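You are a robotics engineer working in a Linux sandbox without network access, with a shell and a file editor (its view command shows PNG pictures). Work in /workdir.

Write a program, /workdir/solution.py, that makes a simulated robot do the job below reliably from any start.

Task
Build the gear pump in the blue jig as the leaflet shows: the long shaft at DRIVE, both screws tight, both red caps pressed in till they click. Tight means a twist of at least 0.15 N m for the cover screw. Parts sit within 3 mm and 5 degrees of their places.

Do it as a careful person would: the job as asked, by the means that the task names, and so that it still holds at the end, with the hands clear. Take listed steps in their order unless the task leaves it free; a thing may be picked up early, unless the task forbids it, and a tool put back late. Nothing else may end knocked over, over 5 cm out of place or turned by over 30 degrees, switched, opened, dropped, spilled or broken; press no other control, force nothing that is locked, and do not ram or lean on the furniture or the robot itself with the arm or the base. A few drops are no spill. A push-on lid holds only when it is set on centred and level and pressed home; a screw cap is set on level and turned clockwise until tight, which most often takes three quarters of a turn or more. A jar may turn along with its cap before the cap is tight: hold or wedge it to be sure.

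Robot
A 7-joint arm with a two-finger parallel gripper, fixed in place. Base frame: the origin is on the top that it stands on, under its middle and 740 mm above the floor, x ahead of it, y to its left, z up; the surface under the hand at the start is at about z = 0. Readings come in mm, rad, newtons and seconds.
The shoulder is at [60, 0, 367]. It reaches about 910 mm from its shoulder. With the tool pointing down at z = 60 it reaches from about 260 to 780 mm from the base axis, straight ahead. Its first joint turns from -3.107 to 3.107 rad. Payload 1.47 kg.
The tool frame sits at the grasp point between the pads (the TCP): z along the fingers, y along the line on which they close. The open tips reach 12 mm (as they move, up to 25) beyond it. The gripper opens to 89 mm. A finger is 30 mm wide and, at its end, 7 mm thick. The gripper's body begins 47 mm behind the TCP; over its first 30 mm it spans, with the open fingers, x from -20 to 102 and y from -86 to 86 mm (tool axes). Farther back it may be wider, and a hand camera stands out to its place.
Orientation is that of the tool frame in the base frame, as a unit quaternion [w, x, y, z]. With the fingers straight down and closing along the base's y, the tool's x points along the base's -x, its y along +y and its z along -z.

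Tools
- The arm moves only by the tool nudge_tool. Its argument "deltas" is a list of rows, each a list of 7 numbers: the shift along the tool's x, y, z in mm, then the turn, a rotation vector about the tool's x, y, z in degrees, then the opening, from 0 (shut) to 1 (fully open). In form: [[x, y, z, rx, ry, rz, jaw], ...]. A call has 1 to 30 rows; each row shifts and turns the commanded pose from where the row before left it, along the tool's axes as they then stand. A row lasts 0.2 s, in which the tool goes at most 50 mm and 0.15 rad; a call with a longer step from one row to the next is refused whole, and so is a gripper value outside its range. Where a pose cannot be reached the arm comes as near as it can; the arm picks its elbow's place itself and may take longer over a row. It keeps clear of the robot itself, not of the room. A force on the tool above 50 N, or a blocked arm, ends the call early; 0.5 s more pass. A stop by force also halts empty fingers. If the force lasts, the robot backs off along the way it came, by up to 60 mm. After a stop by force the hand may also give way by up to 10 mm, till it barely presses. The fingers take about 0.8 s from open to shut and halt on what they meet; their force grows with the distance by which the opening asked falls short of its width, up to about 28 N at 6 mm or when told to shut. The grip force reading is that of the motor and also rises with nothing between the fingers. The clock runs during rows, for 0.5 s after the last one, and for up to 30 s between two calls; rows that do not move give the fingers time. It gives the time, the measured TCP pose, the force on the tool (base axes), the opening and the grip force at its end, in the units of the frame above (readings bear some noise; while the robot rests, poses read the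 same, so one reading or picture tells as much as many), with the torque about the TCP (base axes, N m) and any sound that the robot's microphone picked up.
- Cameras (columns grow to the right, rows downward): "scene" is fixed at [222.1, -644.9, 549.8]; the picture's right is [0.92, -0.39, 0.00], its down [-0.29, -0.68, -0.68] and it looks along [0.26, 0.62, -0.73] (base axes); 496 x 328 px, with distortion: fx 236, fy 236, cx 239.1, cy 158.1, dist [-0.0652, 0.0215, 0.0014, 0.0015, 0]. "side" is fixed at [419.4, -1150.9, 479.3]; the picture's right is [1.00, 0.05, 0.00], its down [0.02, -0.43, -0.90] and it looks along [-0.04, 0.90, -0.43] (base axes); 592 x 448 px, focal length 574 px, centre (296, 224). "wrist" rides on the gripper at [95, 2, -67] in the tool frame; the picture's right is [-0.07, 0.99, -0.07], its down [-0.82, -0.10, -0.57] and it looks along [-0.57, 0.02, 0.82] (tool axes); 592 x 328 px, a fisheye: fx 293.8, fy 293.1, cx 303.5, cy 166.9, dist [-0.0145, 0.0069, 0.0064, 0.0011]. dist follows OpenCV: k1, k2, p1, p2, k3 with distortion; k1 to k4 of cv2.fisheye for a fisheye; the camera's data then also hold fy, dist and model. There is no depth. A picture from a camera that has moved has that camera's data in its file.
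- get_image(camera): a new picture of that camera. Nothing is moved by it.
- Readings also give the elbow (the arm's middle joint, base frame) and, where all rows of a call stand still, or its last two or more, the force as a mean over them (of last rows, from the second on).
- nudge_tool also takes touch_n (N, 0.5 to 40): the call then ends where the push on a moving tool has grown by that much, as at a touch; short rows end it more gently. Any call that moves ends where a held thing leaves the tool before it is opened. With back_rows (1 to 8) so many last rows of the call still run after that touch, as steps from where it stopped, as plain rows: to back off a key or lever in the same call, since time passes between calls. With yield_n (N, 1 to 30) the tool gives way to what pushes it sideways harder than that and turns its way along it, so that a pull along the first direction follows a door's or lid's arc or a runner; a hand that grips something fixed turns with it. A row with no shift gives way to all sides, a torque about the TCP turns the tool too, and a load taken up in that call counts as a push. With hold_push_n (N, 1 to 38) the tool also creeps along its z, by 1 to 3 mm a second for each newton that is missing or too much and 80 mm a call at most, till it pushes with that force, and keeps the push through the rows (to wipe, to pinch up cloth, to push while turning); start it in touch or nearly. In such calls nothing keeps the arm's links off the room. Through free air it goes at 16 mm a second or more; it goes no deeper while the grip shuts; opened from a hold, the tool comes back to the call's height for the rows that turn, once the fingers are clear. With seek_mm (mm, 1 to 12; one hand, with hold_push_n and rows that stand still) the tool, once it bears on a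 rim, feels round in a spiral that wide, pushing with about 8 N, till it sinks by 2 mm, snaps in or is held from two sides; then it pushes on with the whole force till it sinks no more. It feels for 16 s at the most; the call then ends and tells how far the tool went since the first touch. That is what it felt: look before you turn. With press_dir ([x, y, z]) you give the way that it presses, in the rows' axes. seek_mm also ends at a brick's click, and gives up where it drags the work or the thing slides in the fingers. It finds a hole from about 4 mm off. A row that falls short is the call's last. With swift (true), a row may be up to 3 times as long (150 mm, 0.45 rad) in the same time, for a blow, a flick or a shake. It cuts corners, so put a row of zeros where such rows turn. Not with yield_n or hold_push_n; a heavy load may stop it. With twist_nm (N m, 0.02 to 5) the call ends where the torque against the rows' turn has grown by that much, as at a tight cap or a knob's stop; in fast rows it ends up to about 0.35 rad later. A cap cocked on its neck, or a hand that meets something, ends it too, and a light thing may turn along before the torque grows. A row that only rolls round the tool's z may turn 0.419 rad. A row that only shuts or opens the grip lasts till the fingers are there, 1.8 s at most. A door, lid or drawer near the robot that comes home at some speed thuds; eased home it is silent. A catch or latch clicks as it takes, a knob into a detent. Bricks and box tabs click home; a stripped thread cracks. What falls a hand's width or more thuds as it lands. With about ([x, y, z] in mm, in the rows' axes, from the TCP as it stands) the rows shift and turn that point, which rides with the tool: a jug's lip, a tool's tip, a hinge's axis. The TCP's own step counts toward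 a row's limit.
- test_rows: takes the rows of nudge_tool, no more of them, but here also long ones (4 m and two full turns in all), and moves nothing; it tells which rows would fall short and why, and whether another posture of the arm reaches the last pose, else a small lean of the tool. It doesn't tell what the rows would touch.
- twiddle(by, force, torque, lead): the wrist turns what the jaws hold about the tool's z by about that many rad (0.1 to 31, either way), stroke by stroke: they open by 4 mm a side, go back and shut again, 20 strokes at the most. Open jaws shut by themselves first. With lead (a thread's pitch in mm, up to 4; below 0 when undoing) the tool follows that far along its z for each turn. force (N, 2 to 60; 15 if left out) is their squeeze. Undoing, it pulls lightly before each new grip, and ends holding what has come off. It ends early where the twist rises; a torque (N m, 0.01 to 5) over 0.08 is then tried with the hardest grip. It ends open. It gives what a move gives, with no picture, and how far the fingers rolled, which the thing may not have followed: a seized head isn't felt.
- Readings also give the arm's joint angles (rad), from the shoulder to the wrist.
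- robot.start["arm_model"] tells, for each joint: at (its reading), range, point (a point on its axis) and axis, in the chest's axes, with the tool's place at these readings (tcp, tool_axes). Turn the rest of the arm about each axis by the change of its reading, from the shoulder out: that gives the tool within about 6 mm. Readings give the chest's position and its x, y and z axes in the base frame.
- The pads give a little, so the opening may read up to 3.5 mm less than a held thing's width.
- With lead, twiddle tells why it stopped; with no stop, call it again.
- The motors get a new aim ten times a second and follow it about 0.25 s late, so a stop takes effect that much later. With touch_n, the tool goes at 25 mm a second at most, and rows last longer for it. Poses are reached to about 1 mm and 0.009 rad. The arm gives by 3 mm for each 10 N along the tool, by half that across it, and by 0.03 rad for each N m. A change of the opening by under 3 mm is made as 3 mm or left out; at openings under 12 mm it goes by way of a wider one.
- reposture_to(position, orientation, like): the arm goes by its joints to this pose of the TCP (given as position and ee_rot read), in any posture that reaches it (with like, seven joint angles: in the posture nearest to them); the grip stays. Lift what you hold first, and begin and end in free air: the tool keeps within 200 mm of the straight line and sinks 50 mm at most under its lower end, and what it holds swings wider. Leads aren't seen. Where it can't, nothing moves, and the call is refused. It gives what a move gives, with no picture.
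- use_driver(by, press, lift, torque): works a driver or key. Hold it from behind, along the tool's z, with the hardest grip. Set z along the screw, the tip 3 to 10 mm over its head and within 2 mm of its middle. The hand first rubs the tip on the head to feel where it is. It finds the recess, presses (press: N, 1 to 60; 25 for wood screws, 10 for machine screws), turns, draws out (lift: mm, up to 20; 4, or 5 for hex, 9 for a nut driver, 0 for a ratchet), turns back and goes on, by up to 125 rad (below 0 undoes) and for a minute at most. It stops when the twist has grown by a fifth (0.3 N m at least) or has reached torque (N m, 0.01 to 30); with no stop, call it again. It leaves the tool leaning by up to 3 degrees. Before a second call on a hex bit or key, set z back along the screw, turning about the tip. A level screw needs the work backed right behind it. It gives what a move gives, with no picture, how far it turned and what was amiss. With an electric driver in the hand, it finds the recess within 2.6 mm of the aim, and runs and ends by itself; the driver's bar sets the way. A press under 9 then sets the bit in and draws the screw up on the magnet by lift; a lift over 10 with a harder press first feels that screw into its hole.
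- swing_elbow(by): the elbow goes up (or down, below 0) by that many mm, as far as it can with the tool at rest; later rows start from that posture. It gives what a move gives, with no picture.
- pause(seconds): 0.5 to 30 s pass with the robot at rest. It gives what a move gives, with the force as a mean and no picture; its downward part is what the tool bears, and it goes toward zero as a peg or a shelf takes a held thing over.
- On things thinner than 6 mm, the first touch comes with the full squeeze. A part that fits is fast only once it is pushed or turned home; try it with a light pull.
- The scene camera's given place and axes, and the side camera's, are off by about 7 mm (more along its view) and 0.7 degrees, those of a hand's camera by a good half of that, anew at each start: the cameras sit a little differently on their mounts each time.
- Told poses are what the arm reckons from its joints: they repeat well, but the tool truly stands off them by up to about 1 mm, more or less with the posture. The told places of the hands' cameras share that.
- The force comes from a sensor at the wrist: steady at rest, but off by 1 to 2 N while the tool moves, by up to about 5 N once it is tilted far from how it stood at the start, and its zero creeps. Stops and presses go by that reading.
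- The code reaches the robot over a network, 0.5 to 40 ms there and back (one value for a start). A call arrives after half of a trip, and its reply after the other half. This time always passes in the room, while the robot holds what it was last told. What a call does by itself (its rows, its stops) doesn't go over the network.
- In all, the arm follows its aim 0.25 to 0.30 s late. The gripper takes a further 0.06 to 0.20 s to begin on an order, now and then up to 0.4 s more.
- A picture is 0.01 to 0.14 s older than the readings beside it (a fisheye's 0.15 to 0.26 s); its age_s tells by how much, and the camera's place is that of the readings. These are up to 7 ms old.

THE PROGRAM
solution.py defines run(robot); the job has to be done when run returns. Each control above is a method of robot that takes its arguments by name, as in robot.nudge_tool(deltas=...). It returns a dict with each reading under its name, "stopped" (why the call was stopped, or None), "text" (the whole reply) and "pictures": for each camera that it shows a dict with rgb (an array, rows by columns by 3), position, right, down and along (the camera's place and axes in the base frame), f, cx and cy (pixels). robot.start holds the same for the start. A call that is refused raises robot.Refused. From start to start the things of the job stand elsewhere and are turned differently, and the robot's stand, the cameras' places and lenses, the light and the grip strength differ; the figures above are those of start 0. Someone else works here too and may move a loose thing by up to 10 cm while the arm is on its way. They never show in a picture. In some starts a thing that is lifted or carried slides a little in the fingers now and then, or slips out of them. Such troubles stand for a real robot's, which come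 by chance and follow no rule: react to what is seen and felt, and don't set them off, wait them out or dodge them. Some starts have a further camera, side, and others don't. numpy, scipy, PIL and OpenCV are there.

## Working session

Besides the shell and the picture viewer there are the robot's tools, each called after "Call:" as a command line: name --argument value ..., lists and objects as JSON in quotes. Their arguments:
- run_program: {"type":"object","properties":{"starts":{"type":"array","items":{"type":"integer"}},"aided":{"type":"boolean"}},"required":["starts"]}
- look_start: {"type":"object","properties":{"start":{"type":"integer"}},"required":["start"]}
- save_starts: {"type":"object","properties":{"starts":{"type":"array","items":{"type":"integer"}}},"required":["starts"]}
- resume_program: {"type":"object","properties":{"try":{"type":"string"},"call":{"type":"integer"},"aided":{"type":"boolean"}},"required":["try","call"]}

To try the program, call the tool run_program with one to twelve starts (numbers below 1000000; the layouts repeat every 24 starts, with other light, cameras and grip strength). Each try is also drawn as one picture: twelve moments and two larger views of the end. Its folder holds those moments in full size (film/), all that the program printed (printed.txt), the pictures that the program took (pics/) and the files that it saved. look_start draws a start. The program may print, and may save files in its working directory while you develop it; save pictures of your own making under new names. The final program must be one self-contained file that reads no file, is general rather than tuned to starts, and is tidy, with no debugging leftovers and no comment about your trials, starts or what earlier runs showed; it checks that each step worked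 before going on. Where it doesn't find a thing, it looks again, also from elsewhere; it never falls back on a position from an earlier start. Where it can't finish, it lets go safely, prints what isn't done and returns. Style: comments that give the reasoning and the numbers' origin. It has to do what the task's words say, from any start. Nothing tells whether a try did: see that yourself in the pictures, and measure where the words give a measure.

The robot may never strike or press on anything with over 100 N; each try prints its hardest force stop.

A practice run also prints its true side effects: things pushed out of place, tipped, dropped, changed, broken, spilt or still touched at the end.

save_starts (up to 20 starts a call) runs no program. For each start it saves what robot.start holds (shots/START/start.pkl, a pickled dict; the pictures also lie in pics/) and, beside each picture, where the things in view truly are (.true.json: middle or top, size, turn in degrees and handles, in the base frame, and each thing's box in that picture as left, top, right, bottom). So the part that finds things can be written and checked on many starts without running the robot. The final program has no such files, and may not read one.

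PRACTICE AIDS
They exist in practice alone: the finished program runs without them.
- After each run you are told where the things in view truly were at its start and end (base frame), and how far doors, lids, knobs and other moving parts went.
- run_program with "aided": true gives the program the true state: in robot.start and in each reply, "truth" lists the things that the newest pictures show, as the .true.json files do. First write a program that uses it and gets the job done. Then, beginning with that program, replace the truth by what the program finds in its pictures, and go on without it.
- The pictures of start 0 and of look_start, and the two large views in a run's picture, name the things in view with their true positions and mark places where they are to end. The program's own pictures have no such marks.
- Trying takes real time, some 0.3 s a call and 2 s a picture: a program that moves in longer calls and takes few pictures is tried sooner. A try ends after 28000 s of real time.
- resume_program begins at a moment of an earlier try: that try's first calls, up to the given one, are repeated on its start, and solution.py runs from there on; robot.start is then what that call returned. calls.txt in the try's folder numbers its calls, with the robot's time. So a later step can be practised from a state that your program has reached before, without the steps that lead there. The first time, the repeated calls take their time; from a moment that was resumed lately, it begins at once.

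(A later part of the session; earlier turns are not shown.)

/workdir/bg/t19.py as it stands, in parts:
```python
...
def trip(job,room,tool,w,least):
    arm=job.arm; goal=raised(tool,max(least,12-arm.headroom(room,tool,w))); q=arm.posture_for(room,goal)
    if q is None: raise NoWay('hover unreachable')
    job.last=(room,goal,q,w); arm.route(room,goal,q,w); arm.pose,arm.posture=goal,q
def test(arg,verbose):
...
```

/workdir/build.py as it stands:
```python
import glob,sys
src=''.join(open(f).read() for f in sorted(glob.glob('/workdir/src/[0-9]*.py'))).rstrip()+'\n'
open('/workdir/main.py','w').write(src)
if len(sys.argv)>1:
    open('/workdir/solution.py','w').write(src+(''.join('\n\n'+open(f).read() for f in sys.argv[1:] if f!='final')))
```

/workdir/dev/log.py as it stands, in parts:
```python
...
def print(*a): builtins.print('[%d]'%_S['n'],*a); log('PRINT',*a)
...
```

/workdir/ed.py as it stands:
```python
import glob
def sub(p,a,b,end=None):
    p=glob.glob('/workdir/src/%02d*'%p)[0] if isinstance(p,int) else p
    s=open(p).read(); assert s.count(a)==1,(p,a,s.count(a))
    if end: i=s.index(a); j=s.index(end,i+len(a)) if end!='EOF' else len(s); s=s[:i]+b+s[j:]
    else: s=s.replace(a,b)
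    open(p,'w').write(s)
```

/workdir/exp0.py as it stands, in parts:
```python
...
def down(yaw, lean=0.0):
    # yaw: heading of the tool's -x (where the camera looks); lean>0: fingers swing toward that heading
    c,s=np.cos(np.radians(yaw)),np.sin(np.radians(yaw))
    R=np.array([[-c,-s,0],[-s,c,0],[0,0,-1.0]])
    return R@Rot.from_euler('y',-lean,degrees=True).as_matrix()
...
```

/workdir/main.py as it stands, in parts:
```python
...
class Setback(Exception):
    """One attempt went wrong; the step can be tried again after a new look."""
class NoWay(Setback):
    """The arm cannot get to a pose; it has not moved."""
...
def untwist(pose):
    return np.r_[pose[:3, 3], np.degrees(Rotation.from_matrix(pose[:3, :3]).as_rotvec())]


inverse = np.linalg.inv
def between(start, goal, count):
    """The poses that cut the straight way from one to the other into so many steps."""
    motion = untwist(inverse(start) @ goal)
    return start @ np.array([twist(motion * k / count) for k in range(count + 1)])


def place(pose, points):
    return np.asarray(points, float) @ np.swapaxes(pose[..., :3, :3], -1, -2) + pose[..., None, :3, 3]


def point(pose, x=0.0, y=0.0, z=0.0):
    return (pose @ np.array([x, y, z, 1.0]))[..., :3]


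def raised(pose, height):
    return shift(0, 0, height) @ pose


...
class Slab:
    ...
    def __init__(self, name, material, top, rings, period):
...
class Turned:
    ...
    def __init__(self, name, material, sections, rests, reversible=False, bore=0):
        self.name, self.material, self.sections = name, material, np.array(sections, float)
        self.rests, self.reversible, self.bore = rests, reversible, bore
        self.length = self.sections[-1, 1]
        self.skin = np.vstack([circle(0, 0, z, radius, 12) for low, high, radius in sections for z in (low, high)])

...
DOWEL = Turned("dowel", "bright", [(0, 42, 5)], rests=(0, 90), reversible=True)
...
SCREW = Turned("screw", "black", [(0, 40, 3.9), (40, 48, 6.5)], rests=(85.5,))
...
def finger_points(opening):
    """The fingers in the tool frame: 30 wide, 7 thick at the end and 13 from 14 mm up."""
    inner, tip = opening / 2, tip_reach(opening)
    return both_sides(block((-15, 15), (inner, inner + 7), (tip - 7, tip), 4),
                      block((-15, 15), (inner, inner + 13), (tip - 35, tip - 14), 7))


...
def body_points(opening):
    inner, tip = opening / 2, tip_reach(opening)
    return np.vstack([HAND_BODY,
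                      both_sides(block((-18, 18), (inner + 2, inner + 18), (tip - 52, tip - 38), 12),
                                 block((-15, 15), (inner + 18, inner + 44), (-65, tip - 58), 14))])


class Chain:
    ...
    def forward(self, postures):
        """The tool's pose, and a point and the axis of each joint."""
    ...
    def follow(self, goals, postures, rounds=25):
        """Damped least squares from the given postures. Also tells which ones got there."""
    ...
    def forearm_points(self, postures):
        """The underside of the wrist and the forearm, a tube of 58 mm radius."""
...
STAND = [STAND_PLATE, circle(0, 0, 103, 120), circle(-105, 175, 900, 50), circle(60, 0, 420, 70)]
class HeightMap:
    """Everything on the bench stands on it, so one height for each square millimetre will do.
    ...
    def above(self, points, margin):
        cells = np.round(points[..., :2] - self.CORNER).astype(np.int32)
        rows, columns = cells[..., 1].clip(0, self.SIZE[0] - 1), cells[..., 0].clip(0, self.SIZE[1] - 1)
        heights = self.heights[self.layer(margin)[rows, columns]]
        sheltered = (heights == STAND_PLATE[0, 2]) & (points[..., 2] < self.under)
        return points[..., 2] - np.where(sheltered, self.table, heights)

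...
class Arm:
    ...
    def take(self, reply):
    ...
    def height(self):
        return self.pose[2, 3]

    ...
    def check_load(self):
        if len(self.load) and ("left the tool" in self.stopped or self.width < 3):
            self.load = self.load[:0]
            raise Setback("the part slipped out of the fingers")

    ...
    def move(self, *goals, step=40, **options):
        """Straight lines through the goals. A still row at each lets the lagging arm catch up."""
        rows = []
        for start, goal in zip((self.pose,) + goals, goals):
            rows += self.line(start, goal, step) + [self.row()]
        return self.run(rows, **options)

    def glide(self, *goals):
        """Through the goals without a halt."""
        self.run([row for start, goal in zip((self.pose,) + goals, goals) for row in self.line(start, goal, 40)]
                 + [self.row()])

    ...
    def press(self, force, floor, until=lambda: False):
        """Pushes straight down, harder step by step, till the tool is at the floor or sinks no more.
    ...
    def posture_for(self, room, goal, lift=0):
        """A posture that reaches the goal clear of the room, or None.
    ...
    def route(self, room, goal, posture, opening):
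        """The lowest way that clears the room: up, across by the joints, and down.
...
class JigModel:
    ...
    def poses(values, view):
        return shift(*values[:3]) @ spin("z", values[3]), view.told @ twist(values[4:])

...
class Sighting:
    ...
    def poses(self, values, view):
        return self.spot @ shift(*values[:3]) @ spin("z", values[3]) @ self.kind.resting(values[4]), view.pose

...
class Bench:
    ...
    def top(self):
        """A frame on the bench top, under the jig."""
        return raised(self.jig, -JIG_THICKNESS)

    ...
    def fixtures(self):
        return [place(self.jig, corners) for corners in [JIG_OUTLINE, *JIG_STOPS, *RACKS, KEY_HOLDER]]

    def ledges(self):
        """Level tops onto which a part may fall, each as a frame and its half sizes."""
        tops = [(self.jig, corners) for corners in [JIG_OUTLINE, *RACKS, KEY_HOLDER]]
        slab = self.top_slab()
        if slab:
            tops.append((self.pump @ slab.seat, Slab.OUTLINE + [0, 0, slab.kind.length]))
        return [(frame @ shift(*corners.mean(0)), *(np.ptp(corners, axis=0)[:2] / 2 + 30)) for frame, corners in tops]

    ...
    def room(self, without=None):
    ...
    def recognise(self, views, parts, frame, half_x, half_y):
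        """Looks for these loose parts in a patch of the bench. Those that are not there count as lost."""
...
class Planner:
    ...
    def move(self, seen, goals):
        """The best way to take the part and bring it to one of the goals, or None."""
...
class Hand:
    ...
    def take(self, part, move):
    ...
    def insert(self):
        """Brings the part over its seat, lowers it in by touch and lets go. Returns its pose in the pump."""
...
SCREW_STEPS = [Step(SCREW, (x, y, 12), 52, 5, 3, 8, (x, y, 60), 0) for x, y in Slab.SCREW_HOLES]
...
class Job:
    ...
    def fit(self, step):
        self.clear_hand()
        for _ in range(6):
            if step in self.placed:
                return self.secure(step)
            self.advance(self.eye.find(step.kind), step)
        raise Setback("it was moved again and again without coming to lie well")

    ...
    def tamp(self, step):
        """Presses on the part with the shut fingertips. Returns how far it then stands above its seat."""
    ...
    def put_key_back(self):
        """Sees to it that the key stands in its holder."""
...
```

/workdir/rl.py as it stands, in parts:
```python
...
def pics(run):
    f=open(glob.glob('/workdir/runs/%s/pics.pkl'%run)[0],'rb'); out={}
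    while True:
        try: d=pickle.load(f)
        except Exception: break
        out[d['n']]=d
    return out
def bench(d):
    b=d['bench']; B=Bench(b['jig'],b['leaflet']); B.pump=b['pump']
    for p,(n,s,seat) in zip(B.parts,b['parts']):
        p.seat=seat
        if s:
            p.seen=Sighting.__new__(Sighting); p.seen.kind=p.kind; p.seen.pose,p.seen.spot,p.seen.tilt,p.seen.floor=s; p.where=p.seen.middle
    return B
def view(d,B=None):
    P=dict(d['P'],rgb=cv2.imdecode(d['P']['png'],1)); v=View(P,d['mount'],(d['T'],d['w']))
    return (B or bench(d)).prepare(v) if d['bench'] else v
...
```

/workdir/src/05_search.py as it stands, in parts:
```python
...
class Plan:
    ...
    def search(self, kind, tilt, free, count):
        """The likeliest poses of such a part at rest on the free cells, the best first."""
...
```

```bash
cd /workdir && W=230 ./lg 032_start29 884 903 | sed 's/fit\///; s/advance\///; s/the force on the tool changed.*/TOUCH/'; grep -H "was blocked" runs/03[0-2]*/log.txt | cut -c1-150; W=200 ./ev 032_start25 190 300
```

```text
 884 1376.0 find/close_views/picture PIC
 884 1376.0 RECOGNISE 2 views 1s cap [158.2 23.9 -2.] T90 ev4.4
 884 1376.0 MOVE cap 0s seat=(0, 17.4, 44) pick h-24 l-1 place h51 l-91 w16.0 open21.0 short1.9 top in tool [-6. 0. 21.1] [-1. 16.1 45.3]
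 885 1379.9 take/hover/travel [143.9 29.9 44.] F [-0.2 -0.6 -0.2] Tz 0.01 w 0.0 
 886 1380.8 take/hover/travel [144. 29.9 44.1] F [0. -0.4 -0.2] Tz 0.02 w 20.7 
 888 1381.5 take/check_still_there/picture PIC
 889 1383.5 take/feel [144. 30.6 19.2] F [-0.1 -0.4 -0.2] Tz 0.02 w 20.7 
 890 1384.7 take/jaws [143.8 30.7 19.2] F [0.2 -0.1 0.1] Tz 0.02 w 15.9 
 891 1386.4 take [143.3 30.7 39.4] F [0.1 -0.1 -0.3] Tz 0.01 w 15.9 
 892 1388.0 insert/hover/travel/glide [143.9 31.2 148.4] F [0. -0.5 -0.3] Tz 0.02 w 15.9 
 893 1388.0 insert/hover/travel reposture_to REFUSED it found no way there; nothing moved
 894 1394.5 insert/hover/travel/glide [20.5 30.9 105.5] F [0.8 -1.7 -0.3] Tz -0.21 w 15.9 
 895 1398.1 insert/hover/travel/glide [12.4 33.5 147.6] F [0.9 -1.4 -0.5] Tz -0.19 w 15.9 
 896 1399.0 insert/hover/travel [11. 31.7 124.5] F [0.9 -1.3 -0.2] Tz -0.19 w 15.9 stopped in row 2: the arm was blocked; the commanded pose is now the measured one
 896 1399.0 PRINT cap: the arm did not get to its pose (stopped in row 2: the arm was blocked; the commanded pose is now the measured one)
 897 1400.5 clear_hand/lay_down/hover/travel/glide [11.5 32.1 183.8] F [0.8 -1.7 -0.3] Tz -0.23 w 15.9 
 898 1406.4 clear_hand/lay_down/hover/travel [14.4 -127. 184.5] F [-0.2 -0.3 0.1] Tz 0.01 w 15.9 
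 899 1407.9 clear_hand/lay_down/hover/travel [13.7 -125.8 34.3] F [-0.1 -0.1 0.] Tz 0.01 w 15.9 
 901 1408.6 clear_hand/lay_down/picture PIC
 901 1408.6 GRIP cap tip moved [0. 0. 0.] rot [-0. 0. -0.] q 0.60
 902 1409.7 clear_hand/lay_down [14. -127.2 29.] F [0. -0.3 0.] Tz 0.01 w 15.9 
 903 1411.5 clear_hand/lay_down/feel [14.9 -127.2 19.1] F [-0.2 -0.4 0.1] Tz 0.01 w 15.9 stopped in row 6: TOUCH
runs/032_start29/log.txt: 896 1399.0    fit/advance/insert/hover/travel/move [ 11.   31.7 124.5] F [ 0.9 -1.3 -0.2] Tz -0.19 w 15.9 stopped in row 2: 
runs/032_start29/log.txt: 896 1399.0 PRINT cap: the arm did not get to its pose (stopped in row 2: the arm was blocked; the commanded pose is now the 
 199 273.5 TAMP bush -0.2
 202 276.0 PUMP True [-0.3 -0.9 -1. -0.1] slid [-0.3 -0.9] q 0.91
 210 284.1 RECOGNISE 2 views 1s dowel [203.2 -19.7 15.] T0 ev2.7; cap [180.7 23.3 -2.] T90 ev3.9; cap [139.5 29.5 -2.] T90 ev4.1
 218 293.8 RECOGNISE 2 views 1s dowel [202.5 -19.5 15.] T-0 ev2.2; cap [180.7 23.7 -2.] T90 ev4.1
 218 293.8 MOVE dowel 0s seat=(-33, -16, 4) pick h180 l-0 place h178 l0 w10.0 open20.0 short-0.0 [-0. 0. 2.8] [-33.4 -16.8 4.]
 228 307.7 GRIP dowel tip moved [0. 0. 0.] rot [-0. -0. 0.] q 0.27
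 228 307.7 PUMP True [0. -0.7 0. -0.1] slid [0. -0.7] q 0.84
 237 318.3 LOWERED dowel calls 9 off [-5.6 -1.4 -0.3 0.2 -0.7 -0.2]
 242 325.8 TAMP dowel -4.5
 245 328.3 PUMP True [-0.4 -1.2 -0.1 0.1] slid [-0.4 -1.2] q 0.84
 245 328.3 PRINT dowel: it is not in its seat (felt -4.5 mm off its height)
 253 337.1 RECOGNISE 2 views 0s dowel LOST
 274 364.1 RECOGNISE 5 views 0s dowel LOST; dowel LOST
 274 364.1 RECOGNISE 5 views 1s dowel LOST; dowel LOST
 274 364.1 RECOGNISE 5 views 1s dowel [181.8 -11.3 17.] T90 ev1.6; dowel [158.2 -19.8 15.] T-0 ev3.1
 274 364.1 RECOGNISE 5 views 0s 
 274 364.1 RECOGNISE 5 views 0s 
 274 364.1 RECOGNISE 5 views 0s 
 274 364.1 RECOGNISE 5 views 0s 
 282 374.2 RECOGNISE 2 views 1s dowel [158.8 -19.1 15.] T-0 ev2.4; cap [180.6 23.5 -2.] T90 ev4.1; dowel LOST; cap [139.3 29.7 -2.] T90 ev4.3
 296 387.5 RECOGNISE 4 views 0s dowel LOST
 296 387.5 RECOGNISE 4 views 0s dowel LOST
 296 387.5 RECOGNISE 4 views 1s dowel [296. -9.9 17.] T90 ev2.7
 296 387.5 RECOGNISE 4 views 0s 
 296 387.5 RECOGNISE 4 views 0s 
 296 387.5 RECOGNISE 4 views 0s 
 296 387.5 RECOGNISE 4 views 0s 
 296 387.5 MOVE dowel 0s seat=(-33, -16, 4) pick h176 l-0 place h-179 l0 w10.0 open20.0 short-0.0 [-0. 0. 2.8] [-33.4 -17.2 4.]
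```

```bash
cd /workdir && W=230 ./lg 032_start25 219 243 | sed 's/fit\///; s/advance\///; s/stopped in row [0-9]*: the force on the tool changed.*/TOUCH/'; W=150 ./ev 032_start25 300 420 | grep -v "views 0s $"| cut -c1-150 | head -40; python3 - <<'EOF'
import sys; sys.path.insert(0,'/workdir')
from rl import *
np.set_printoptions(precision=1, suppress=True, linewidth=200)
D=pics('032_start25')
for n,d in D.items():
    if 215<n<400 and 'sweep' not in d['tag']:
        B=bench(d); print(n,[(point(inverse(B.jig),*t['centre']),t['tilt']) for t in d['truth'] if 'dowel' in t['name']])
EOF
python3 rl.py 032_start25 228 245 249 253
```

```text
 219 296.8 take/hover/travel [203.1 -19.6 72.9] F [-0.2 0.1 0.2] Tz -0.02 w 0.0 
 220 297.8 take/hover/travel [202.9 -19.5 72.8] F [-0.2 -0.1 0.3] Tz -0.01 w 19.9 
 221 299.9 take/feel [201.4 -19.2 38.9] F [-0.2 -0.2 0.2] Tz -0.01 w 19.9 
 222 301.0 take/jaws [201.5 -19.3 39.] F [0. -0.3 0.7] Tz -0.03 w 10.1 
 223 303.0 take [201.3 -19.3 64.6] F [-0.1 0. -0.3] Tz -0.03 w 10.1 
 224 304.2 insert/hover/travel/glide [201.3 -19.3 68.9] F [-0.2 0.2 -0.2] Tz -0.02 w 10.1 
 225 306.0 insert/hover/travel [-34.5 -16.5 75.2] F [-0.3 -0.6 -0.2] Tz -0.02 w 9.6 
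 226 306.9 insert/hover/travel [-34.2 -16.5 75.] F [0.1 -0.1 -0.2] Tz -0.01 w 9.6 
 228 307.7 insert/picture PIC
 228 307.7 GRIP dowel tip moved [0. 0. 0.] rot [-0. -0. 0.] q 0.27
 228 307.7 PUMP True [0. -0.7 0. -0.1] slid [0. -0.7] q 0.84
 229 308.8 L [-34.4 -16.5 74.9] F [-0.1 -0.1 0.1] Tz -0.02 w 9.6 
 230 309.9 L/feel [-33.2 -16.2 65.6] F [-0.2 0. 0.2] Tz -0.02 w 9.6 
 231 310.8 L/settle [-34.3 -16.7 66.] F [0.3 -0.1 0.1] Tz -0.03 w 9.6 
 232 312.5 L/feel [-34.8 -16.6 56.9] F [-0.3 0.3 1.3] Tz -0.02 w 9.6 TOUCH
 233 313.7 L/press/ease [-34.6 -15.8 56.7] F [0.6 -0.5 7.] Tz -0.03 w 9.6 
 234 314.9 L/press/ease [-36.4 -16. 54.2] F [-1.5 2.1 11.5] Tz 0.05 w 10.1 
 235 316.1 L/press/ease [-37.7 -16.1 51.5] F [0. 0.9 13.3] Tz 0.00 w 9.6 
 236 317.2 L/press/ease [-38.7 -15.7 48.6] F [-3.2 1.4 17.5] Tz 0.00 w 9.6 
 237 318.3 L/press/ease [-39.7 -14.8 49.2] F [0.2 -0.2 0.] Tz -0.01 w 9.6 
 237 318.3 LOWERED dowel calls 9 off [-5.6 -1.4 -0.3 0.2 -0.7 -0.2]
 238 319.3 insert/let_go/jaws [-39.5 -14.8 49.3] F [0. -0.2 0.1] Tz -0.02 w 17.5 
 239 320.8 insert/let_go [-40. -15.6 93.6] F [0. -0.2 0.] Tz -0.02 w 17.5 
 240 322.3 secure/tamp/hover/travel [-32.9 -16.5 90.4] F [-0.5 -0.1 0.2] Tz -0.02 w 0.0 
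 241 324.8 secure/tamp/feel [-32.8 -16.4 65.6] F [0. -0.2 0.3] Tz -0.03 w 0.0 
 242 325.8 secure/tamp [-33.1 -16.3 90.2] F [0.3 -0.1 0.2] Tz -0.02 w 0.0 
 242 325.8 TAMP dowel -4.5
 243 327.6 secure/inspect/look/travel [-49.6 1.1 94.7] F [0. -0.3 -0.2] Tz -0.01 w 0.0 
 305 401.1 GRIP dowel tip moved [-0. 0.1 1.4] rot [-0. -0. -0.] q 0.41
 305 401.1 PUMP True [0.2 -0.9 0. -0.] slid [0.2 -0.9] q 0.87
 397 508.2 LOWERED dowel calls 92 off [0.4 -0.5 -1.9 -0.1 -0.1 0.1]
 407 520.9 TAMP dowel -0.3
 410 523.4 PUMP True [0. -0.9 -1.1 -0.2] slid [0.1 -0.9] q 0.86
 418 531.2 RECOGNISE 2 views 3s idler gear [290.6 -63.1 26.4] T91 ev1.5; dowel [298.9 -10.4 17.] T90 ev3.4
 418 531.2 MOVE dowel 2s seat=None pick h-0 l34 place h-120 l-56 w10.0 open20.0 short-0.0 [17.8 -0. 18.9] [-40. -120. -10.]
218 [(array([159.1, -18.6,  14.7]), 0), (array([203.1, -18.4,  14.7]), 0)]
228 [(array([160.1, -18.6,  14.7]), 0), (array([-28.9, -16.5,  51.7]), 55)]
245 [(array([160.1, -18.6,  14.7]), 0), (array([-33.9, -14.5,  22.7]), 90)]
249 [(array([160.1, -18.6,  14.7]), 0), (array([-33.9, -14.5,  22.7]), 90)]
253 [(array([160.1, -18.6,  14.7]), 0), (array([-33.9, -14.5,  22.7]), 90)]
278 [(array([160.1, -18.6,  14.7]), 0), (array([-33.9, -14.5,  22.7]), 90)]
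282 [(array([160.1, -18.6,  14.7]), 0), (array([-33.9, -14.5,  22.7]), 90)]
305 [(array([-32.9, -16.5,  50.7]), 0), (array([-33.9, -14.5,  22.7]), 90)]
```

View /workdir/v/a.png

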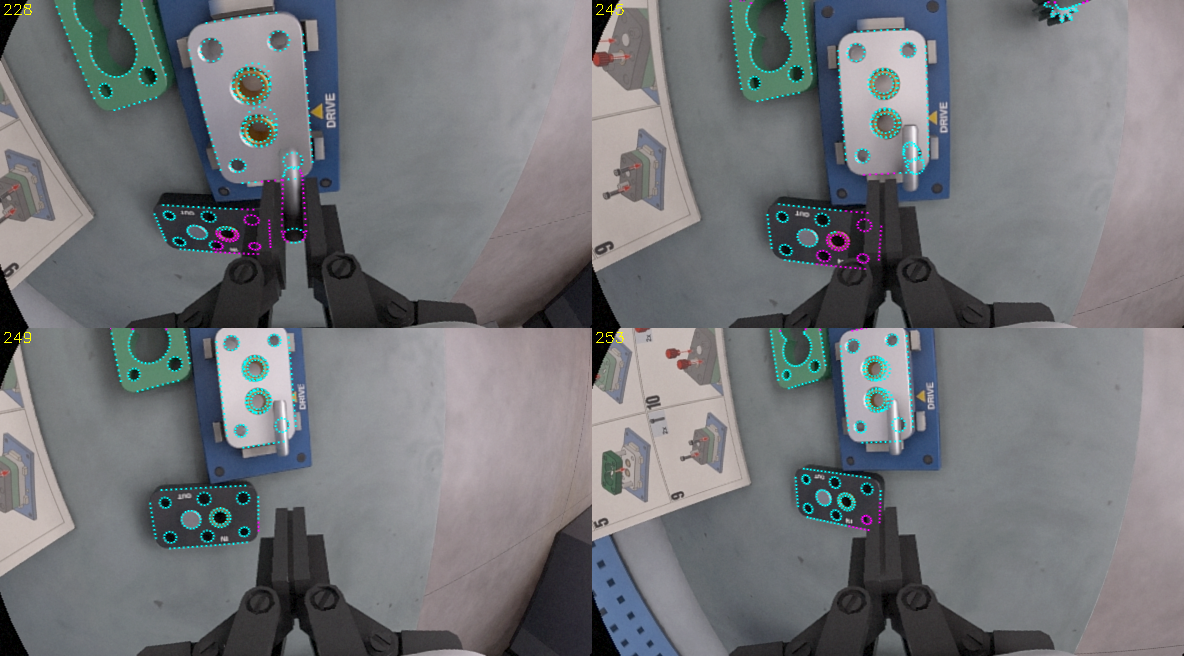

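```bash
cd /workdir && cat src/05_search.py; sed -n 130,260p src/04_camera.py; cat runs/032*/log.txt | grep LOWERED | python3 -c "
import sys,re,numpy as np,collections
D=collections.defaultdict(list)
for l in sys.stdin:
    m=re.search(r'LOWERED (.*) calls (\d+) off \[(.*)\]',l); v=np.array(m[3].split(),float); D[m[1]].append('%s:%.1f'%(m[2],np.hypot(*v[:2])))
for k in D: print(k,*D[k])"
```

```text
# ---------------------------------------------------------------------------------------------
# Finding the leaflet and the parts
# ---------------------------------------------------------------------------------------------

LEAFLET = place(spin("x", 62), rectangle(-211, 211, 0, 297))        # an A3 sheet that leans back


def find_leaflet(views, table):
    """The leaflet's pose behind the jig: where an A3 outline is brighter inside than outside."""
    rim = np.vstack([stretch(a, b, 25) for a, b in zip(LEAFLET, np.roll(LEAFLET, -1, 0))])
    inward = np.cross(point(spin("x", 62), z=1), unit(rim[:, 3:]))
    best = table
    for steps, band in (((range(-300, 400, 14), range(70, 380, 10), range(-36, 37, 3)), 9),
                        ((range(-12, 13, 2), range(-9, 10), np.arange(-3, 3.1, 0.5)), 3)):
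        x, y, yaw = combinations(*steps)
        poses = best @ shift(x, y, 0) @ spin("z", yaw)
        gain, count = 0, 0
        for view, chunk in itertools.product(views, np.array_split(np.arange(len(rim)), 18)):
            inner, outer = (view.project(place(poses, (rim[:, :3] + k * band * inward)[chunk])) for k in (1, -1))
            red = np.ascontiguousarray(view.colour[..., 0])
            seen = view.shows(inner) & view.shows(outer)
            gain = gain + (np.clip((view.sample(red, inner) - view.sample(red, outer)) / 0.3, -1, 1) * seen).sum(1)
            count = count + seen.sum(1)
        # An outline that is mostly out of sight must not win on a few points.
        score = gain / (count + 20)
        best = poses[score.argmax()]
    return best, score.max()


class Plan:
    """A patch of the bench seen from straight above, merged from several views, at any height."""
    CELL = 1.5
    PAD = 50        # cells all round, so that a part near the border can be laid over the maps

    def __init__(self, views, frame, half_x, half_y):
        self.views, self.frame = views, frame
        self.xs, self.ys = (np.arange(-half, half, self.CELL) for half in (half_x, half_y))
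        self.levels = {}

    def level(self, height):
        """Maps, 0 to 255, of the edges in eight directions and of the materials at that height."""
        height = 5 * round(height / 5)
        if height not in self.levels:
            frame = raised(self.frame, height)
            sums, total = defaultdict(int), 1e-4
            for view in self.views:
                colour, *layers, seen = view.plan([view.colour, *view.materials.values()], frame, self.xs, self.ys)
                colour = np.dstack([colour, np.float32(0.3 / 255) * layers[list(view.materials).index("steel")]])
                x, y, z = point(inverse(frame), *view.eye)
                # Outlines keep their shape only when seen steeply, so those views count most.
                weight = (z * z / (z * z + (self.xs - x) ** 2 + (self.ys[:, None] - y) ** 2)) ** 4
                weight = (weight * cv2.erode(seen.astype(np.uint8), None)).astype(np.float32)
                dx, dy = (cv2.Sobel(colour, -1, *order, scale=0.25) for order in ((1, 0), (0, 1)))
                xx, xy, yy = ((a * b).mean(2) for a, b in ((dx, dx), (dx, dy), (dy, dy)))
                for name, layer in zip(view.materials, layers):
                    sums[name] += weight * layer
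                for k in range(8):
                    across = (yy - xx) * np.cos(k * np.pi / 4).item() - 2 * xy * np.sin(k * np.pi / 4).item()
                    sums[k] += 255 * weight * cv2.dilate(np.maximum(across, 0) / (xx + yy + 0.1 ** 2), np.ones((2, 2)))
                total += weight
            self.levels[height] = {key: np.pad((image / total).astype(np.uint8), self.PAD) for key, image in sums.items()}
        return self.levels[height]

    def match(self, points, keys):
        """For each cell, the mean of the named maps at these offsets from it."""
        total = np.zeros((len(self.ys), len(self.xs)), np.uint16)
        for (x, y, z), key in zip(points, keys):
            row, column = self.PAD + round(y / self.CELL), self.PAD + round(x / self.CELL)
            total += self.level(z)[key][row:row + len(self.ys), column:column + len(self.xs)]
        return total / np.float32(255 * len(points))

    def search(self, kind, tilt, free, count):
        """The likeliest poses of such a part at rest on the free cells, the best first."""
        rest = kind.resting(tilt)
        eye = point(inverse(rest), z=1000)
        edges = kind.edges(eye)
        edges = edges[apparent_lengths(edges, eye) > 0.7 * np.linalg.norm(edges[:, 3:], axis=1)]
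        edges = edges[::1 + len(edges) // 120]
        yaws = kind.yaws(tilt)
        scores = np.zeros((len(yaws), *free.shape), np.uint8)
        for k, pose in enumerate(spin("z", yaws) @ rest):
            score = self.match(place(pose, edges[:, :3]), np.round(bearing(edges[:, 3:] @ pose[:3, :3].T) / 22.5) % 8)
            for name, points in kind.swatches(eye).items():
                score *= ramp(self.match(place(pose, points), [name] * len(points)), 0, 0.7)
            scores[k] = 255 * score * free
        for _ in range(count):
            # At each of the best places, the three best ways round are passed on.
            _, row, column = np.unravel_index(scores.argmax(), scores.shape)
            top, left = max(row - 8, 0), max(column - 8, 0)
            near = scores[:, top:row + 9, left:column + 9]
            for _ in range(3):
                k, row, column = np.unravel_index(near.argmax(), near.shape)
                if near[k, row, column] > 30:
                    yield self.frame @ shift(self.xs[left + column], self.ys[top + row], 0) @ spin("z", yaws[k])
                near[np.abs(wrap(yaws - yaws[k])) < min(30, yaws[-1] / 4 + 1)] = 0
            near[:] = 0


class Sighting:
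    """A part fitted to some views. Values: x, y, z and yaw from a spot on its support, and its tilt.

    What lies below the floor is hidden in a hole.
    """

    def __init__(self, views, kind, spot, tilt=0, floor=-np.inf, reaches=(4, 2.5, 1.5)):
        self.kind, self.spot, self.floor = kind, spot, floor
        # A lying gear may be propped on something or hang over an edge, so its tilt is left open.
        spread = [3, 3, 0.1, 10, 2 if tilt and isinstance(kind, Gear) else 0.01]
        values, _ = fit_edges(views, self, [0, 0, 0, 0, tilt], spread, reaches)
        self.fitted = self.poses(values, views[0])[0]
        outline, colour, length = rate(views, self, self.fitted)
        self.quality = outline * colour
        # Each view is off by up to a millimetre, which the fit takes up as a false height.
        # So the part is slid along the line of sight, back onto its support.
        ray = sum(unit(point(self.fitted, z=kind.length / 2) - view.eye) for view in views) @ spot[:3, :3]
        self.spot = spot @ shift(*values[:3] - ray * values[2] / ray[2]) @ spin("z", values[3])
        self.tilt = values[4]
        self.pose = self.spot @ kind.resting(self.tilt)
        # Clutter alone reaches a quality of about 0.2; of two good fits the larger explains more.
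        self.evidence = (self.quality - 0.2) * np.sqrt(length)

    def poses(self, values, view):
        return self.spot @ shift(*values[:3]) @ spin("z", values[3]) @ self.kind.resting(values[4]), view.pose

    def edges(self, pose, view):
        edges = self.kind.edges(point(inverse(pose), *view.eye))
        return edges[place(pose, edges[:, :3])[:, 2] > self.floor]

    @property
    def middle(self):
        return point(self.pose, z=self.kind.length / 2)

    def overlaps(self, other):
        """No two parts can bring their axes within 8 mm, and no two gears their teeth within 24."""
        if isinstance(self.kind, Gear) and isinstance(other.kind, Gear):
            if np.linalg.norm((point(self.pose, z=21) - point(other.pose, z=21))[:2]) < 22:
                return True
        mine, theirs = (place(s.pose, block((0, 0), (0, 0), (4, s.kind.length - 4), 4))[:, :2] for s in (self, other))
        return np.linalg.norm(mine[:, None] - theirs, axis=2).min() < (7 if self.kind is SCREW else 10)


def rate(views, model, pose):
    """How much of the part's outline and of its colour the views bear out, and the length of outline seen."""
    found, length, fits = 0, 1e-9, {}
    for view in views:
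        eye = point(inverse(pose), *view.eye)
        edges = model.edges(pose, view)
        pixels, normals = view.trace(pose, edges)
        lengths = apparent_lengths(edges, eye) * view.shows(pixels)
        found, length = found + lengths @ view.support(pixels, normals), length + lengths.sum()
        for name, points in model.kind.swatches(eye).items():
            pixels = view.project(place(pose, points))
            fits.setdefault(name, []).extend(view.sample(view.materials[name], pixels)[view.shows(pixels)] / 255)
    colour = np.prod([ramp(sum(values) / (len(values) + 1), 0.15, 0.6) for values in fits.values()])
    return found / length, colour, length / len(views)


def nearest_views(views, target, count=3):
    """The views from nearest by that show the target, without those from much farther off."""
    showing = [view for view in views if view.shows(view.project(target + circle(0, 0, 0, 8, 6))).mean() > 0.4]
    showing.sort(key=lambda view: np.linalg.norm(view.eye - target))
    return [view for view in showing[:count]
            if np.linalg.norm(view.eye - target) < 1.3 * np.linalg.norm(showing[0].eye - target)]


    def support(self, pixels, normals):
        """From 0 to 1: how clearly the colour changes across each piece of edge and not along it."""
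        across, along = (np.mean((self.sample(self.colour, pixels + way) - self.sample(self.colour, pixels - way)) ** 2, -1)
                         for way in (normals, normals[..., ::-1] * [1, -1]))
        return np.maximum(across - 2 * along, 0) / (across + along + 0.08 ** 2)     # grain gives about 0.03

    def find_edges(self, pixels, normals, reach):
        """The strongest step of colour near each pixel, along its normal, and a weight for it."""
        offsets = np.arange(-reach - 1, reach + 1.01, 0.25)
        lines = pixels[:, None] + offsets[:, None] * normals[:, None]
        sideways = (normals[:, ::-1] * [1, -1])[:, None]
        # Blur is symmetric in plain brightness, so the step is located there.
        profile = sum(np.exp(self.sample(self.colour, lines + k * sideways, cv2.INTER_CUBIC)) for k in (-0.7, 0, 0.7))
        steps = np.linalg.norm(profile[:, 4:] - profile[:, :-4], axis=2)
        contrast = steps / np.linalg.norm(profile[:, 2:-2], axis=2)
        offsets = offsets[2:-2]
        peaks = (steps[:, 1:-1] >= steps[:, 2:]) & (steps[:, 1:-1] >= steps[:, :-2])
        merit = (contrast * np.exp(-0.5 * (offsets / reach) ** 2))[:, 1:-1] * peaks
        rows, best = np.arange(len(pixels)), merit.argmax(1) + 1
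        before, at, after = (steps[rows, best + k] for k in (-1, 0, 1))
        offset = offsets[best] + 0.125 * np.clip((before - after) / (before - 2 * at + after - 1e-6), -1, 1)
        found = pixels + offset[:, None] * normals
        return found, np.clip(contrast[rows, best] / 0.12, 0, 1) * peaks.any(1) * self.shows(found)


def apparent_lengths(edges, eye):
    return np.linalg.norm(np.cross(edges[:, 3:], unit(eye - edges[:, :3])), axis=1)


def fit_edges(views, model, start, spread, reaches):
    """Moves a model till its edges lie on those of the pictures.

    model.poses(values, view) gives the thing's pose and the camera's, model.edges(pose, view) the
    edges that can be seen. The spread says how far each value is expected to be from its start.
    Returns the values and the share of the edges that were found within a pixel.
    """
    values = start = np.array(start, float)
    for reach in reaches:
        matches = []
        for view in views:
            pose, view.pose = model.poses(values, view)
            edges = model.edges(pose, view)
            pixels, normals = view.trace(pose, edges)
            seen = view.shows(pixels) & (apparent_lengths(edges, point(inverse(pose), *view.eye)) > 0.8)
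            if seen.any():
                matches.append((view, edges[seen, :3], normals[seen],
                                *view.find_edges(pixels[seen], normals[seen], reach)))
        if not matches:
            return values, 0.0
        weights = np.concatenate([match[-1] for match in matches])

        def misses(trial):
            rows = []
            for view, points, normals, found, _ in matches:
                pose, camera = model.poses(trial, view)
                rows.append(((view.project(place(pose, points), camera) - found) * normals).sum(1))
            return np.concatenate(rows)

        values = least_squares(lambda trial: np.r_[misses(trial) * weights, 0.3 * (trial - start) / spread],
                               values, loss="cauchy", f_scale=max(0.4, reach / 4), max_nfev=12).x
    return values, float(np.mean(weights * (np.abs(misses(values)) < 1)))


# ---------------------------------------------------------------------------------------------
# The jig
# ---------------------------------------------------------------------------------------------
# Its frame sits in the middle of its top, with the DRIVE mark on the -y side.

JIG_THICKNESS = 10
JIG_OUTLINE = rectangle(-75, 75, -45, 45)
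JIG_STOPS = ([rectangle(47, 56, -16, 16, 10) * [x, 1, 1] for x in (-1, 1)]
             + [rectangle(26, 42, 28, 36, 10) * [x, y, 1] for x in (-1, 1) for y in (-1, 1)])
DRIVE_MARK = np.array([[DRIVE_X - 5.5, -36.3, 0], [DRIVE_X + 5.5, -36.3, 0], [DRIVE_X, -28.8, 0]])

# The racks are bolted down with the jig: their tops, and for each kind of part its holes as
# (x, y, bottom, top).
RACKS = [rectangle(130, 320, -35, -5, 12), rectangle(135, 265, -132, -88, 8), rectangle(125, 220, 56, 84, 6)]
KEY_HOLDER = rectangle(282, 338, 55, 95, 40)
KEY_HANDLE = rectangle(272, 348, 64, 86, 111)
GEAR_HOLES = [(170, -110, -4, 8), (230, -110, -4, 8)]
RACK_HOLES = {DOWEL: [(159, -20, -6, 12), (203, -20, -6, 12)], SCREW: [(247, -20, -6, 12), (291, -20, -6, 12)],
              CAP: [(150, 70, -2, 6), (195, 70, -2, 6)], DRIVE_GEAR: GEAR_HOLES, IDLER_GEAR: GEAR_HOLES,
              KEY: [(310, 75, -6, 40)]}


class JigModel:
    """Values: the jig's x, y, z and yaw, then the six errors of the wrist camera's mount."""
    MARKS = np.vstack([sides(DRIVE_MARK, 1, 2)]
                      + [loop(circle(x, y, 0, 4.25, 16)) for x in (-66, 66) for y in (-36, 36)])

    def __init__(self, racks):
        # The racks' rims are chamfered.
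        self.rims = np.vstack([sides(JIG_OUTLINE, 4, 6)] + [sides(corners - [0, 0, 1.2], 6, 6) for corners in racks])

    @staticmethod
    def poses(values, view):
        return shift(*values[:3]) @ spin("z", values[3]), view.told @ twist(values[4:])

    def edges(self, pose, view):
        """On a block's near sides its top meets a flank of the same colour, which gives no clean edge."""
        rays = unit(point(inverse(pose), *view.eye) - self.rims[:, :3])
        return np.vstack([self.rims[(np.cross(self.rims[:, 3:], rays)[:, 2] > 0) & (rays[:, 2] > 0.5)], self.MARKS])


def blue_patches(view):
    """Blue patches at table height, as (misfit to the jig's size, pose)."""
    red, green, blue = np.moveaxis(view.colour, -1, 0)
    mask = ((blue - red > 0.4) & (blue - green > 0.14)).astype(np.float32)
    cell = 2.5
    xs, ys = np.arange(-300, 900, cell), np.arange(-850, 850, cell)
    plan, seen = view.plan([mask], shift(0, 0, JIG_THICKNESS / 2), xs, ys)
    plan = cv2.morphologyEx(((plan > 0.5) & seen).astype(np.uint8), cv2.MORPH_CLOSE, np.ones((3, 3)))
    patches = []
    for outline in cv2.findContours(plan, cv2.RETR_EXTERNAL, cv2.CHAIN_APPROX_SIMPLE)[0]:
        (x, y), size, yaw = cv2.minAreaRect((outline * cell + [xs[0], ys[0]]).astype(np.float32))
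        area = cv2.contourArea(outline) * cell ** 2
        if area > 2500 and max(size) < 240:
            misfit = abs(max(size) / 150 - 1) + abs(min(size) / 90 - 1) + 1 - area / np.prod(size)
            patches.append((misfit, shift(x, y, JIG_THICKNESS / 2) @ spin("z", yaw + 90 * (size[0] < size[1]))))
    return patches


def mark_yellowness(view, jig):
    """How yellow the yellowest spot is where the jig's DRIVE arrow ought to be."""
    plan, seen = view.plan([view.colour], jig, np.arange(-21, -4), np.arange(-41, -25))
    return np.where(seen, plan[..., 0] - plan[..., 2], -1).max()


end plate 5:0.9 5:0.4 5:0.1 3:1.2 7:1.5 6:0.4 5:0.6 5:0.4 5:0.4 8:0.1
bush 9:0.8 9:0.8 7:1.2 8:0.6 8:1.1 7:0.7 7:0.4 11:0.5 19:3.2 9:0.8 7:0.8 9:0.1 16:0.8 8:0.3 8:0.8 12:1.0 15:1.4 7:0.4
dowel 11:0.4 11:0.4 9:5.8 92:0.6 9:0.7 9:0.5 12:0.4 10:0.8 11:0.7 11:1.2 13:1.4 9:0.6 13:1.6 12:0.2 14:0.7 12:0.9 12:0.8 12:0.6
housing 12:0.7 5:0.1 8:0.5 5:0.1 5:0.4 5:0.2 3:0.6 23:0.5
drive gear 3:0.0 3:0.5 3:0.9 5:0.2 7:0.3 5:0.9 5:0.7 7:1.1
idler gear 5:0.9 5:0.4 13:1.0 4:0.2 3:0.1 4:0.1 3:0.5 5:0.3
cover 3:0.4 3:0.6 5:1.1 7:0.9 3:0.2 3:0.4 5:0.4 4:0.7
screw 3:0.7 21:1.0 3:0.4 5:0.8 5:0.4 4:0.6 3:0.4 3:0.9 4:0.4 3:0.4 6:1.3 5:0.4 6:1.4 4:0.8 4:0.6 6:0.3
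hex key 5:0.3 4:0.4 5:0.4 144:14.0 3:0.4 3:0.8 5:0.5
cap 8:0.9 4:0.5 4:0.5 8:1.0 5:1.1 6:1.4 10:1.6 8:0.4 13:1.4 9:0.4
```

```bash
cd /workdir && cat > /tmp/e1.py <<'EOF'
import sys; sys.path.insert(0,'/workdir')
from ed import sub
sub(3,'''    """Kinematics of the arm, from robot.start["arm_model"]. Works on stacks of postures."""
''','''    """Kinematics of the arm, from robot.start["arm_model"]. Works on stacks of postures."""
    SPARE = np.array([0.08, 0.08, 0.08, 0.16, 0.08, 0.08, 0.08])    # the robot shuns the joints' ends, most the elbow's
''')
sub(3,"self.low + 0.08, self.high - 0.08)","self.low + self.SPARE, self.high - self.SPARE)")
sub(3,'''    which things may go in under the stand's plate.
''','''    which things may go in under the stand's plate. Things not yet found may stand up to the unseen height.
''')
sub(3,'''    def __init__(self, table, obstacles, under=-np.inf):
        self.table, self.under = table, under
''','''    def __init__(self, table, obstacles, under=-np.inf, unseen=-np.inf):
        self.table, self.under, self.unseen = table, under, unseen
''')
sub(3,'''    def headroom(self, room, poses, opening):
        """The least height of the hand and its load over what lies within the margin."""
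        points = np.vstack([finger_points(opening), body_points(opening), self.load])
        return room.headroom(place(poses, points), self.MARGIN)
''','''    def outline(self, poses, opening):
        return place(poses, np.vstack([finger_points(opening), body_points(opening), self.load]))

    def headroom(self, room, poses, opening):
        """The least height of the hand and its load over what lies within the margin."""
        return room.headroom(self.outline(poses, opening), self.MARGIN)
''')
sub(3,'''    def route(self, room, goal, posture, opening):''','''    def route(self, room, goal, posture, opening):
        """The lowest way that clears the room: up, across by the joints, and down.

        Returns the poses of the way up, and the poses and postures of the way across.
        """
        ends = np.stack([self.pose, goal])
        start, end = ends = raised(ends, np.maximum(0, self.MARGIN - self.headroom(room, ends, opening)))
        for level in np.arange(ends[:, 2, 3].min(), 560, 15):
            tops = raised(ends, np.maximum(0, level - ends[:, 2, 3]))
            both, there = self.chain.follow(tops, [self.posture, posture], 12)
            postures = np.linspace(*both, 41)
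            across = self.chain.forward(postures)[0]
            # Where a joint runs out on the way up, the hand comes as near as it can.
            across[[0, -1]] = np.where(there[:, None, None], tops, across[[0, -1]])
            way = np.concatenate([between(start, across[0], 5), across, between(across[-1], end, 5)])
            forearm = self.chain.forearm_points(postures[1:])
            clear = (room.above(forearm, 0) > 3) | (forearm[..., 2] > 300)      # up there is only the robot itself
            if (clear.all() and self.headroom(room, way, opening).min() > self.MARGIN - 2
                    and self.outline(across, opening)[..., 2].min() > room.unseen + self.MARGIN - 2):
                return (start, across[0]), across, postures
        raise NoWay("no clear way was found for the arm")

    def travel(self, room, goal, opening=None):
        """Goes to a goal in free air; on the way the jaws take the opening, if one is given."""
        posture = self.posture_for(room, goal)
        if posture is None:
            raise NoWay("the arm cannot reach the pose")
        up, across, postures = self.route(room, goal, posture, max(self.width, opening or 0))
        if up[-1][2, 3] > self.height + 1:
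            self.glide(*up)
        # Over a short way the straight line is as good as the joints' own.
        short = np.abs(postures[-1] - self.posture).max() < 0.6
        if short or not self.cross(across, postures):
            self.opening = self.opening if opening is None else opening
            self.move(*[across[-1]] * bool(short), goal)
        if np.abs(untwist(inverse(self.pose) @ goal)).max() > 4:
            raise Setback(f"the arm did not get to its pose ({self.stopped})")

    def cross(self, poses, postures):
        """Goes by the joints; a way that bulges too much for one call is halved. Returns why it was stopped, or ""."""
        x, y, z, w = Rotation.from_matrix(poses[-1, :3, :3]).as_quat().tolist()
        try:
            self.take(self.robot.reposture_to(position=point(poses[-1]).tolist(), orientation=[w, x, y, z],
                                              like=postures[-1].tolist()))
        except self.robot.Refused:
            half = len(poses) // 2
            if half < 5:
                return self.move(poses[-1])
            return self.cross(poses[:half + 1], postures[:half + 1]) or self.cross(poses[half:], postures[half:])
        self.check_load()
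        return self.stopped


''','EOF')
sub(6,'''        return HeightMap(self.top[2, 3], STAND + self.fixtures() + leaflet + parts)
''','''        lost = [part.kind.length for part in self.parts[:-1] if not part.seen and part.seat is None and part is not without]
        return HeightMap(self.top[2, 3], STAND + self.fixtures() + leaflet + parts,
                         unseen=self.jig[2, 3] + max(lost, default=-np.inf))
''')
sub(9,'''            left = arm.press(step.push, floor + 0.5) - floor
            if left < step.slack:
                return
''','''            left = arm.press(step.push, floor + 0.5) - floor
            if np.linalg.norm((point(arm.pose) - point(aim @ grip))[:2]) > 4:
                arm.move(raised(arm.pose, depth - left + 8), step=7)
                raise Setback("it has keeled over between the fingers")
            if left < step.slack:
                return
''')
sub(9,'''        self.idle = self.arm.force[2]
        self.guess''','''        self.tare()
        self.guess''')
sub(9,'''    @property
    def key(self):''','''    def tare(self):
        """Notes what the wrist reads in free air; its zero is off by up to 0.1 N m."""
        self.idle_force, self.idle_torque = self.arm.force, self.arm.torque

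    @property
    def key(self):''')
sub(9,'''        return (self.arm.torque + np.cross(point(self.arm.pose) - self.mouth, self.arm.force) / 1000)[2]
''','''        arm = self.arm
        return (arm.torque - self.idle_torque + np.cross(point(arm.pose) - self.mouth, arm.force) / 1000)[2]
''')
sub(9,"            self.idle = arm.force[2]\n","            self.tare()\n")
sub(9,"arm.force[2] > self.idle - 4","arm.force[2] > self.idle_force[2] - 4")
sub(10,'''        self.put_key_back()
        steps = [step for step in SCREW_STEPS if step not in self.done]
        heads = [point(self.bench.pump, *step.spot) + [0, 0, self.tamp(step)] for step in steps]
''','''        steps = [step for step in SCREW_STEPS if step not in self.done]
        heights = [self.fit(step) for step in steps]
        heads = [point(self.bench.pump, *step.spot) + [0, 0, height] for step, height in zip(steps, heights)]
        self.put_key_back()
''')
sub(10,'''    def fit(self, step):
''','''    def fit(self, step):
        """Gets a part into that step's seat. Returns how far it stands proud."""
''')
sub(10,'''        if step.kind is not SCREW:
            self.done.add(step)
''','''        if step.kind is not SCREW:
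            self.done.add(step)
        return proud
''')
EOF
python3 /tmp/e1.py && python3 build.py && sed -i 's/arm.route(room,goal,q,w); arm.pose/arm.route(room,goal,q,w); arm.pose/' t19.py && cat > t29.py <<'EOF'
from rl import *
np.set_printoptions(precision=1, suppress=True, linewidth=200)
def ledge_test(run,ns,kind):
    D=pics(run); B=bench(D[ns[-1]]); V=[view(D[n],B) for n in ns]
    for p in B.parts:
        if p.seen and p.seen.spot[2,3]>B.top[2,3]+8 and p.seen.floor==-np.inf: p.seen=None
    ps=[p for p in B.parts if p.kind is kind and p.seat is None and not p.seen][:1]
    for patch in B.ledges():
        B.recognise(V,ps,*patch); s=ps[0].seen
        print(point(inverse(B.jig)@patch[0]), s and (point(inverse(B.jig),*s.middle),round(s.tilt),round(s.evidence,1),round(s.quality,2)))
if __name__=='__main__':
    D=pics('032_start25'); print([(n,d['tag'].split('/')[-3]) for n,d in D.items() if 240<n<460])
    ledge_test('032_start25',[n for n in D if 253<n<=274],DOWEL)
    ledge_test('032_start25',[n for n in D if 282<n<=296],DOWEL)
    ledge_test('032_start25',[249,253],DOWEL)
EOF
python3 t29.py; python3 rl.py 032_start25 414 418
```

```text
[(245, 'look'), (249, 'close_views'), (253, 'close_views'), (257, 'sweep'), (261, 'sweep'), (265, 'sweep'), (270, 'sweep'), (274, 'sweep'), (278, 'close_views'), (282, 'close_views'), (286, 'sweep'), (289, 'sweep'), (292, 'sweep'), (296, 'sweep'), (305, 'advance'), (410, 'look'), (414, 'close_views'), (418, 'close_views'), (424, 'take'), (429, 'close_views'), (433, 'close_views'), (436, 'sweep'), (439, 'sweep'), (443, 'sweep'), (447, 'take'), (455, 'close_views'), (459, 'close_views')]
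[ 0. -0.  0.] None
[225. -20.  12.] (array([158.2, -19.8,  15. ]), 0, np.float64(3.1), np.float64(0.49))
[ 200. -110.    8.] (array([ 137. , -108.5,   13. ]), 90, np.float64(3.5), np.float64(0.56))
[172.5  70.    6. ] (array([143.6,  74.7,  11. ]), 90, np.float64(2.4), np.float64(0.46))
[310.  75.  40.] (array([259.8,  41.5,  61. ]), 0, np.float64(2.0), np.float64(0.4))
[-0.4 -1.2 18. ] (array([-23.9, -22.3,  23. ]), 90, np.float64(4.3), np.float64(0.63))
[ 0. -0.  0.] None
[225. -20.  12.] (array([296. ,  -9.9,  17. ]), 90, np.float64(2.7), np.float64(0.47))
[ 200. -110.    8.] (array([ 258.1, -107.8,   13. ]), 90, np.float64(2.6), np.float64(0.46))
[172.5  70.    6. ] (array([145.5,  77. ,  11. ]), 90, np.float64(3.0), np.float64(0.5))
[310.  75.  40.] (array([301.8,  52.1,  45. ]), 90, np.float64(1.9), np.float64(0.4))
[-0.4 -1.2 18. ] (array([50.8, -6.6, 23. ]), 90, np.float64(3.4), np.float64(0.53))
[ 0. -0.  0.] (array([-22.6, -40.6,   5. ]), 90, np.float64(3.3), np.float64(0.59))
[225. -20.  12.] None
[ 200. -110.    8.] None
[172.5  70.    6. ] None
[310.  75.  40.] None
[-0.4 -1.2 18. ] (array([-34.5, -14.3,  23. ]), 90, np.float64(3.3), np.float64(0.52))
```

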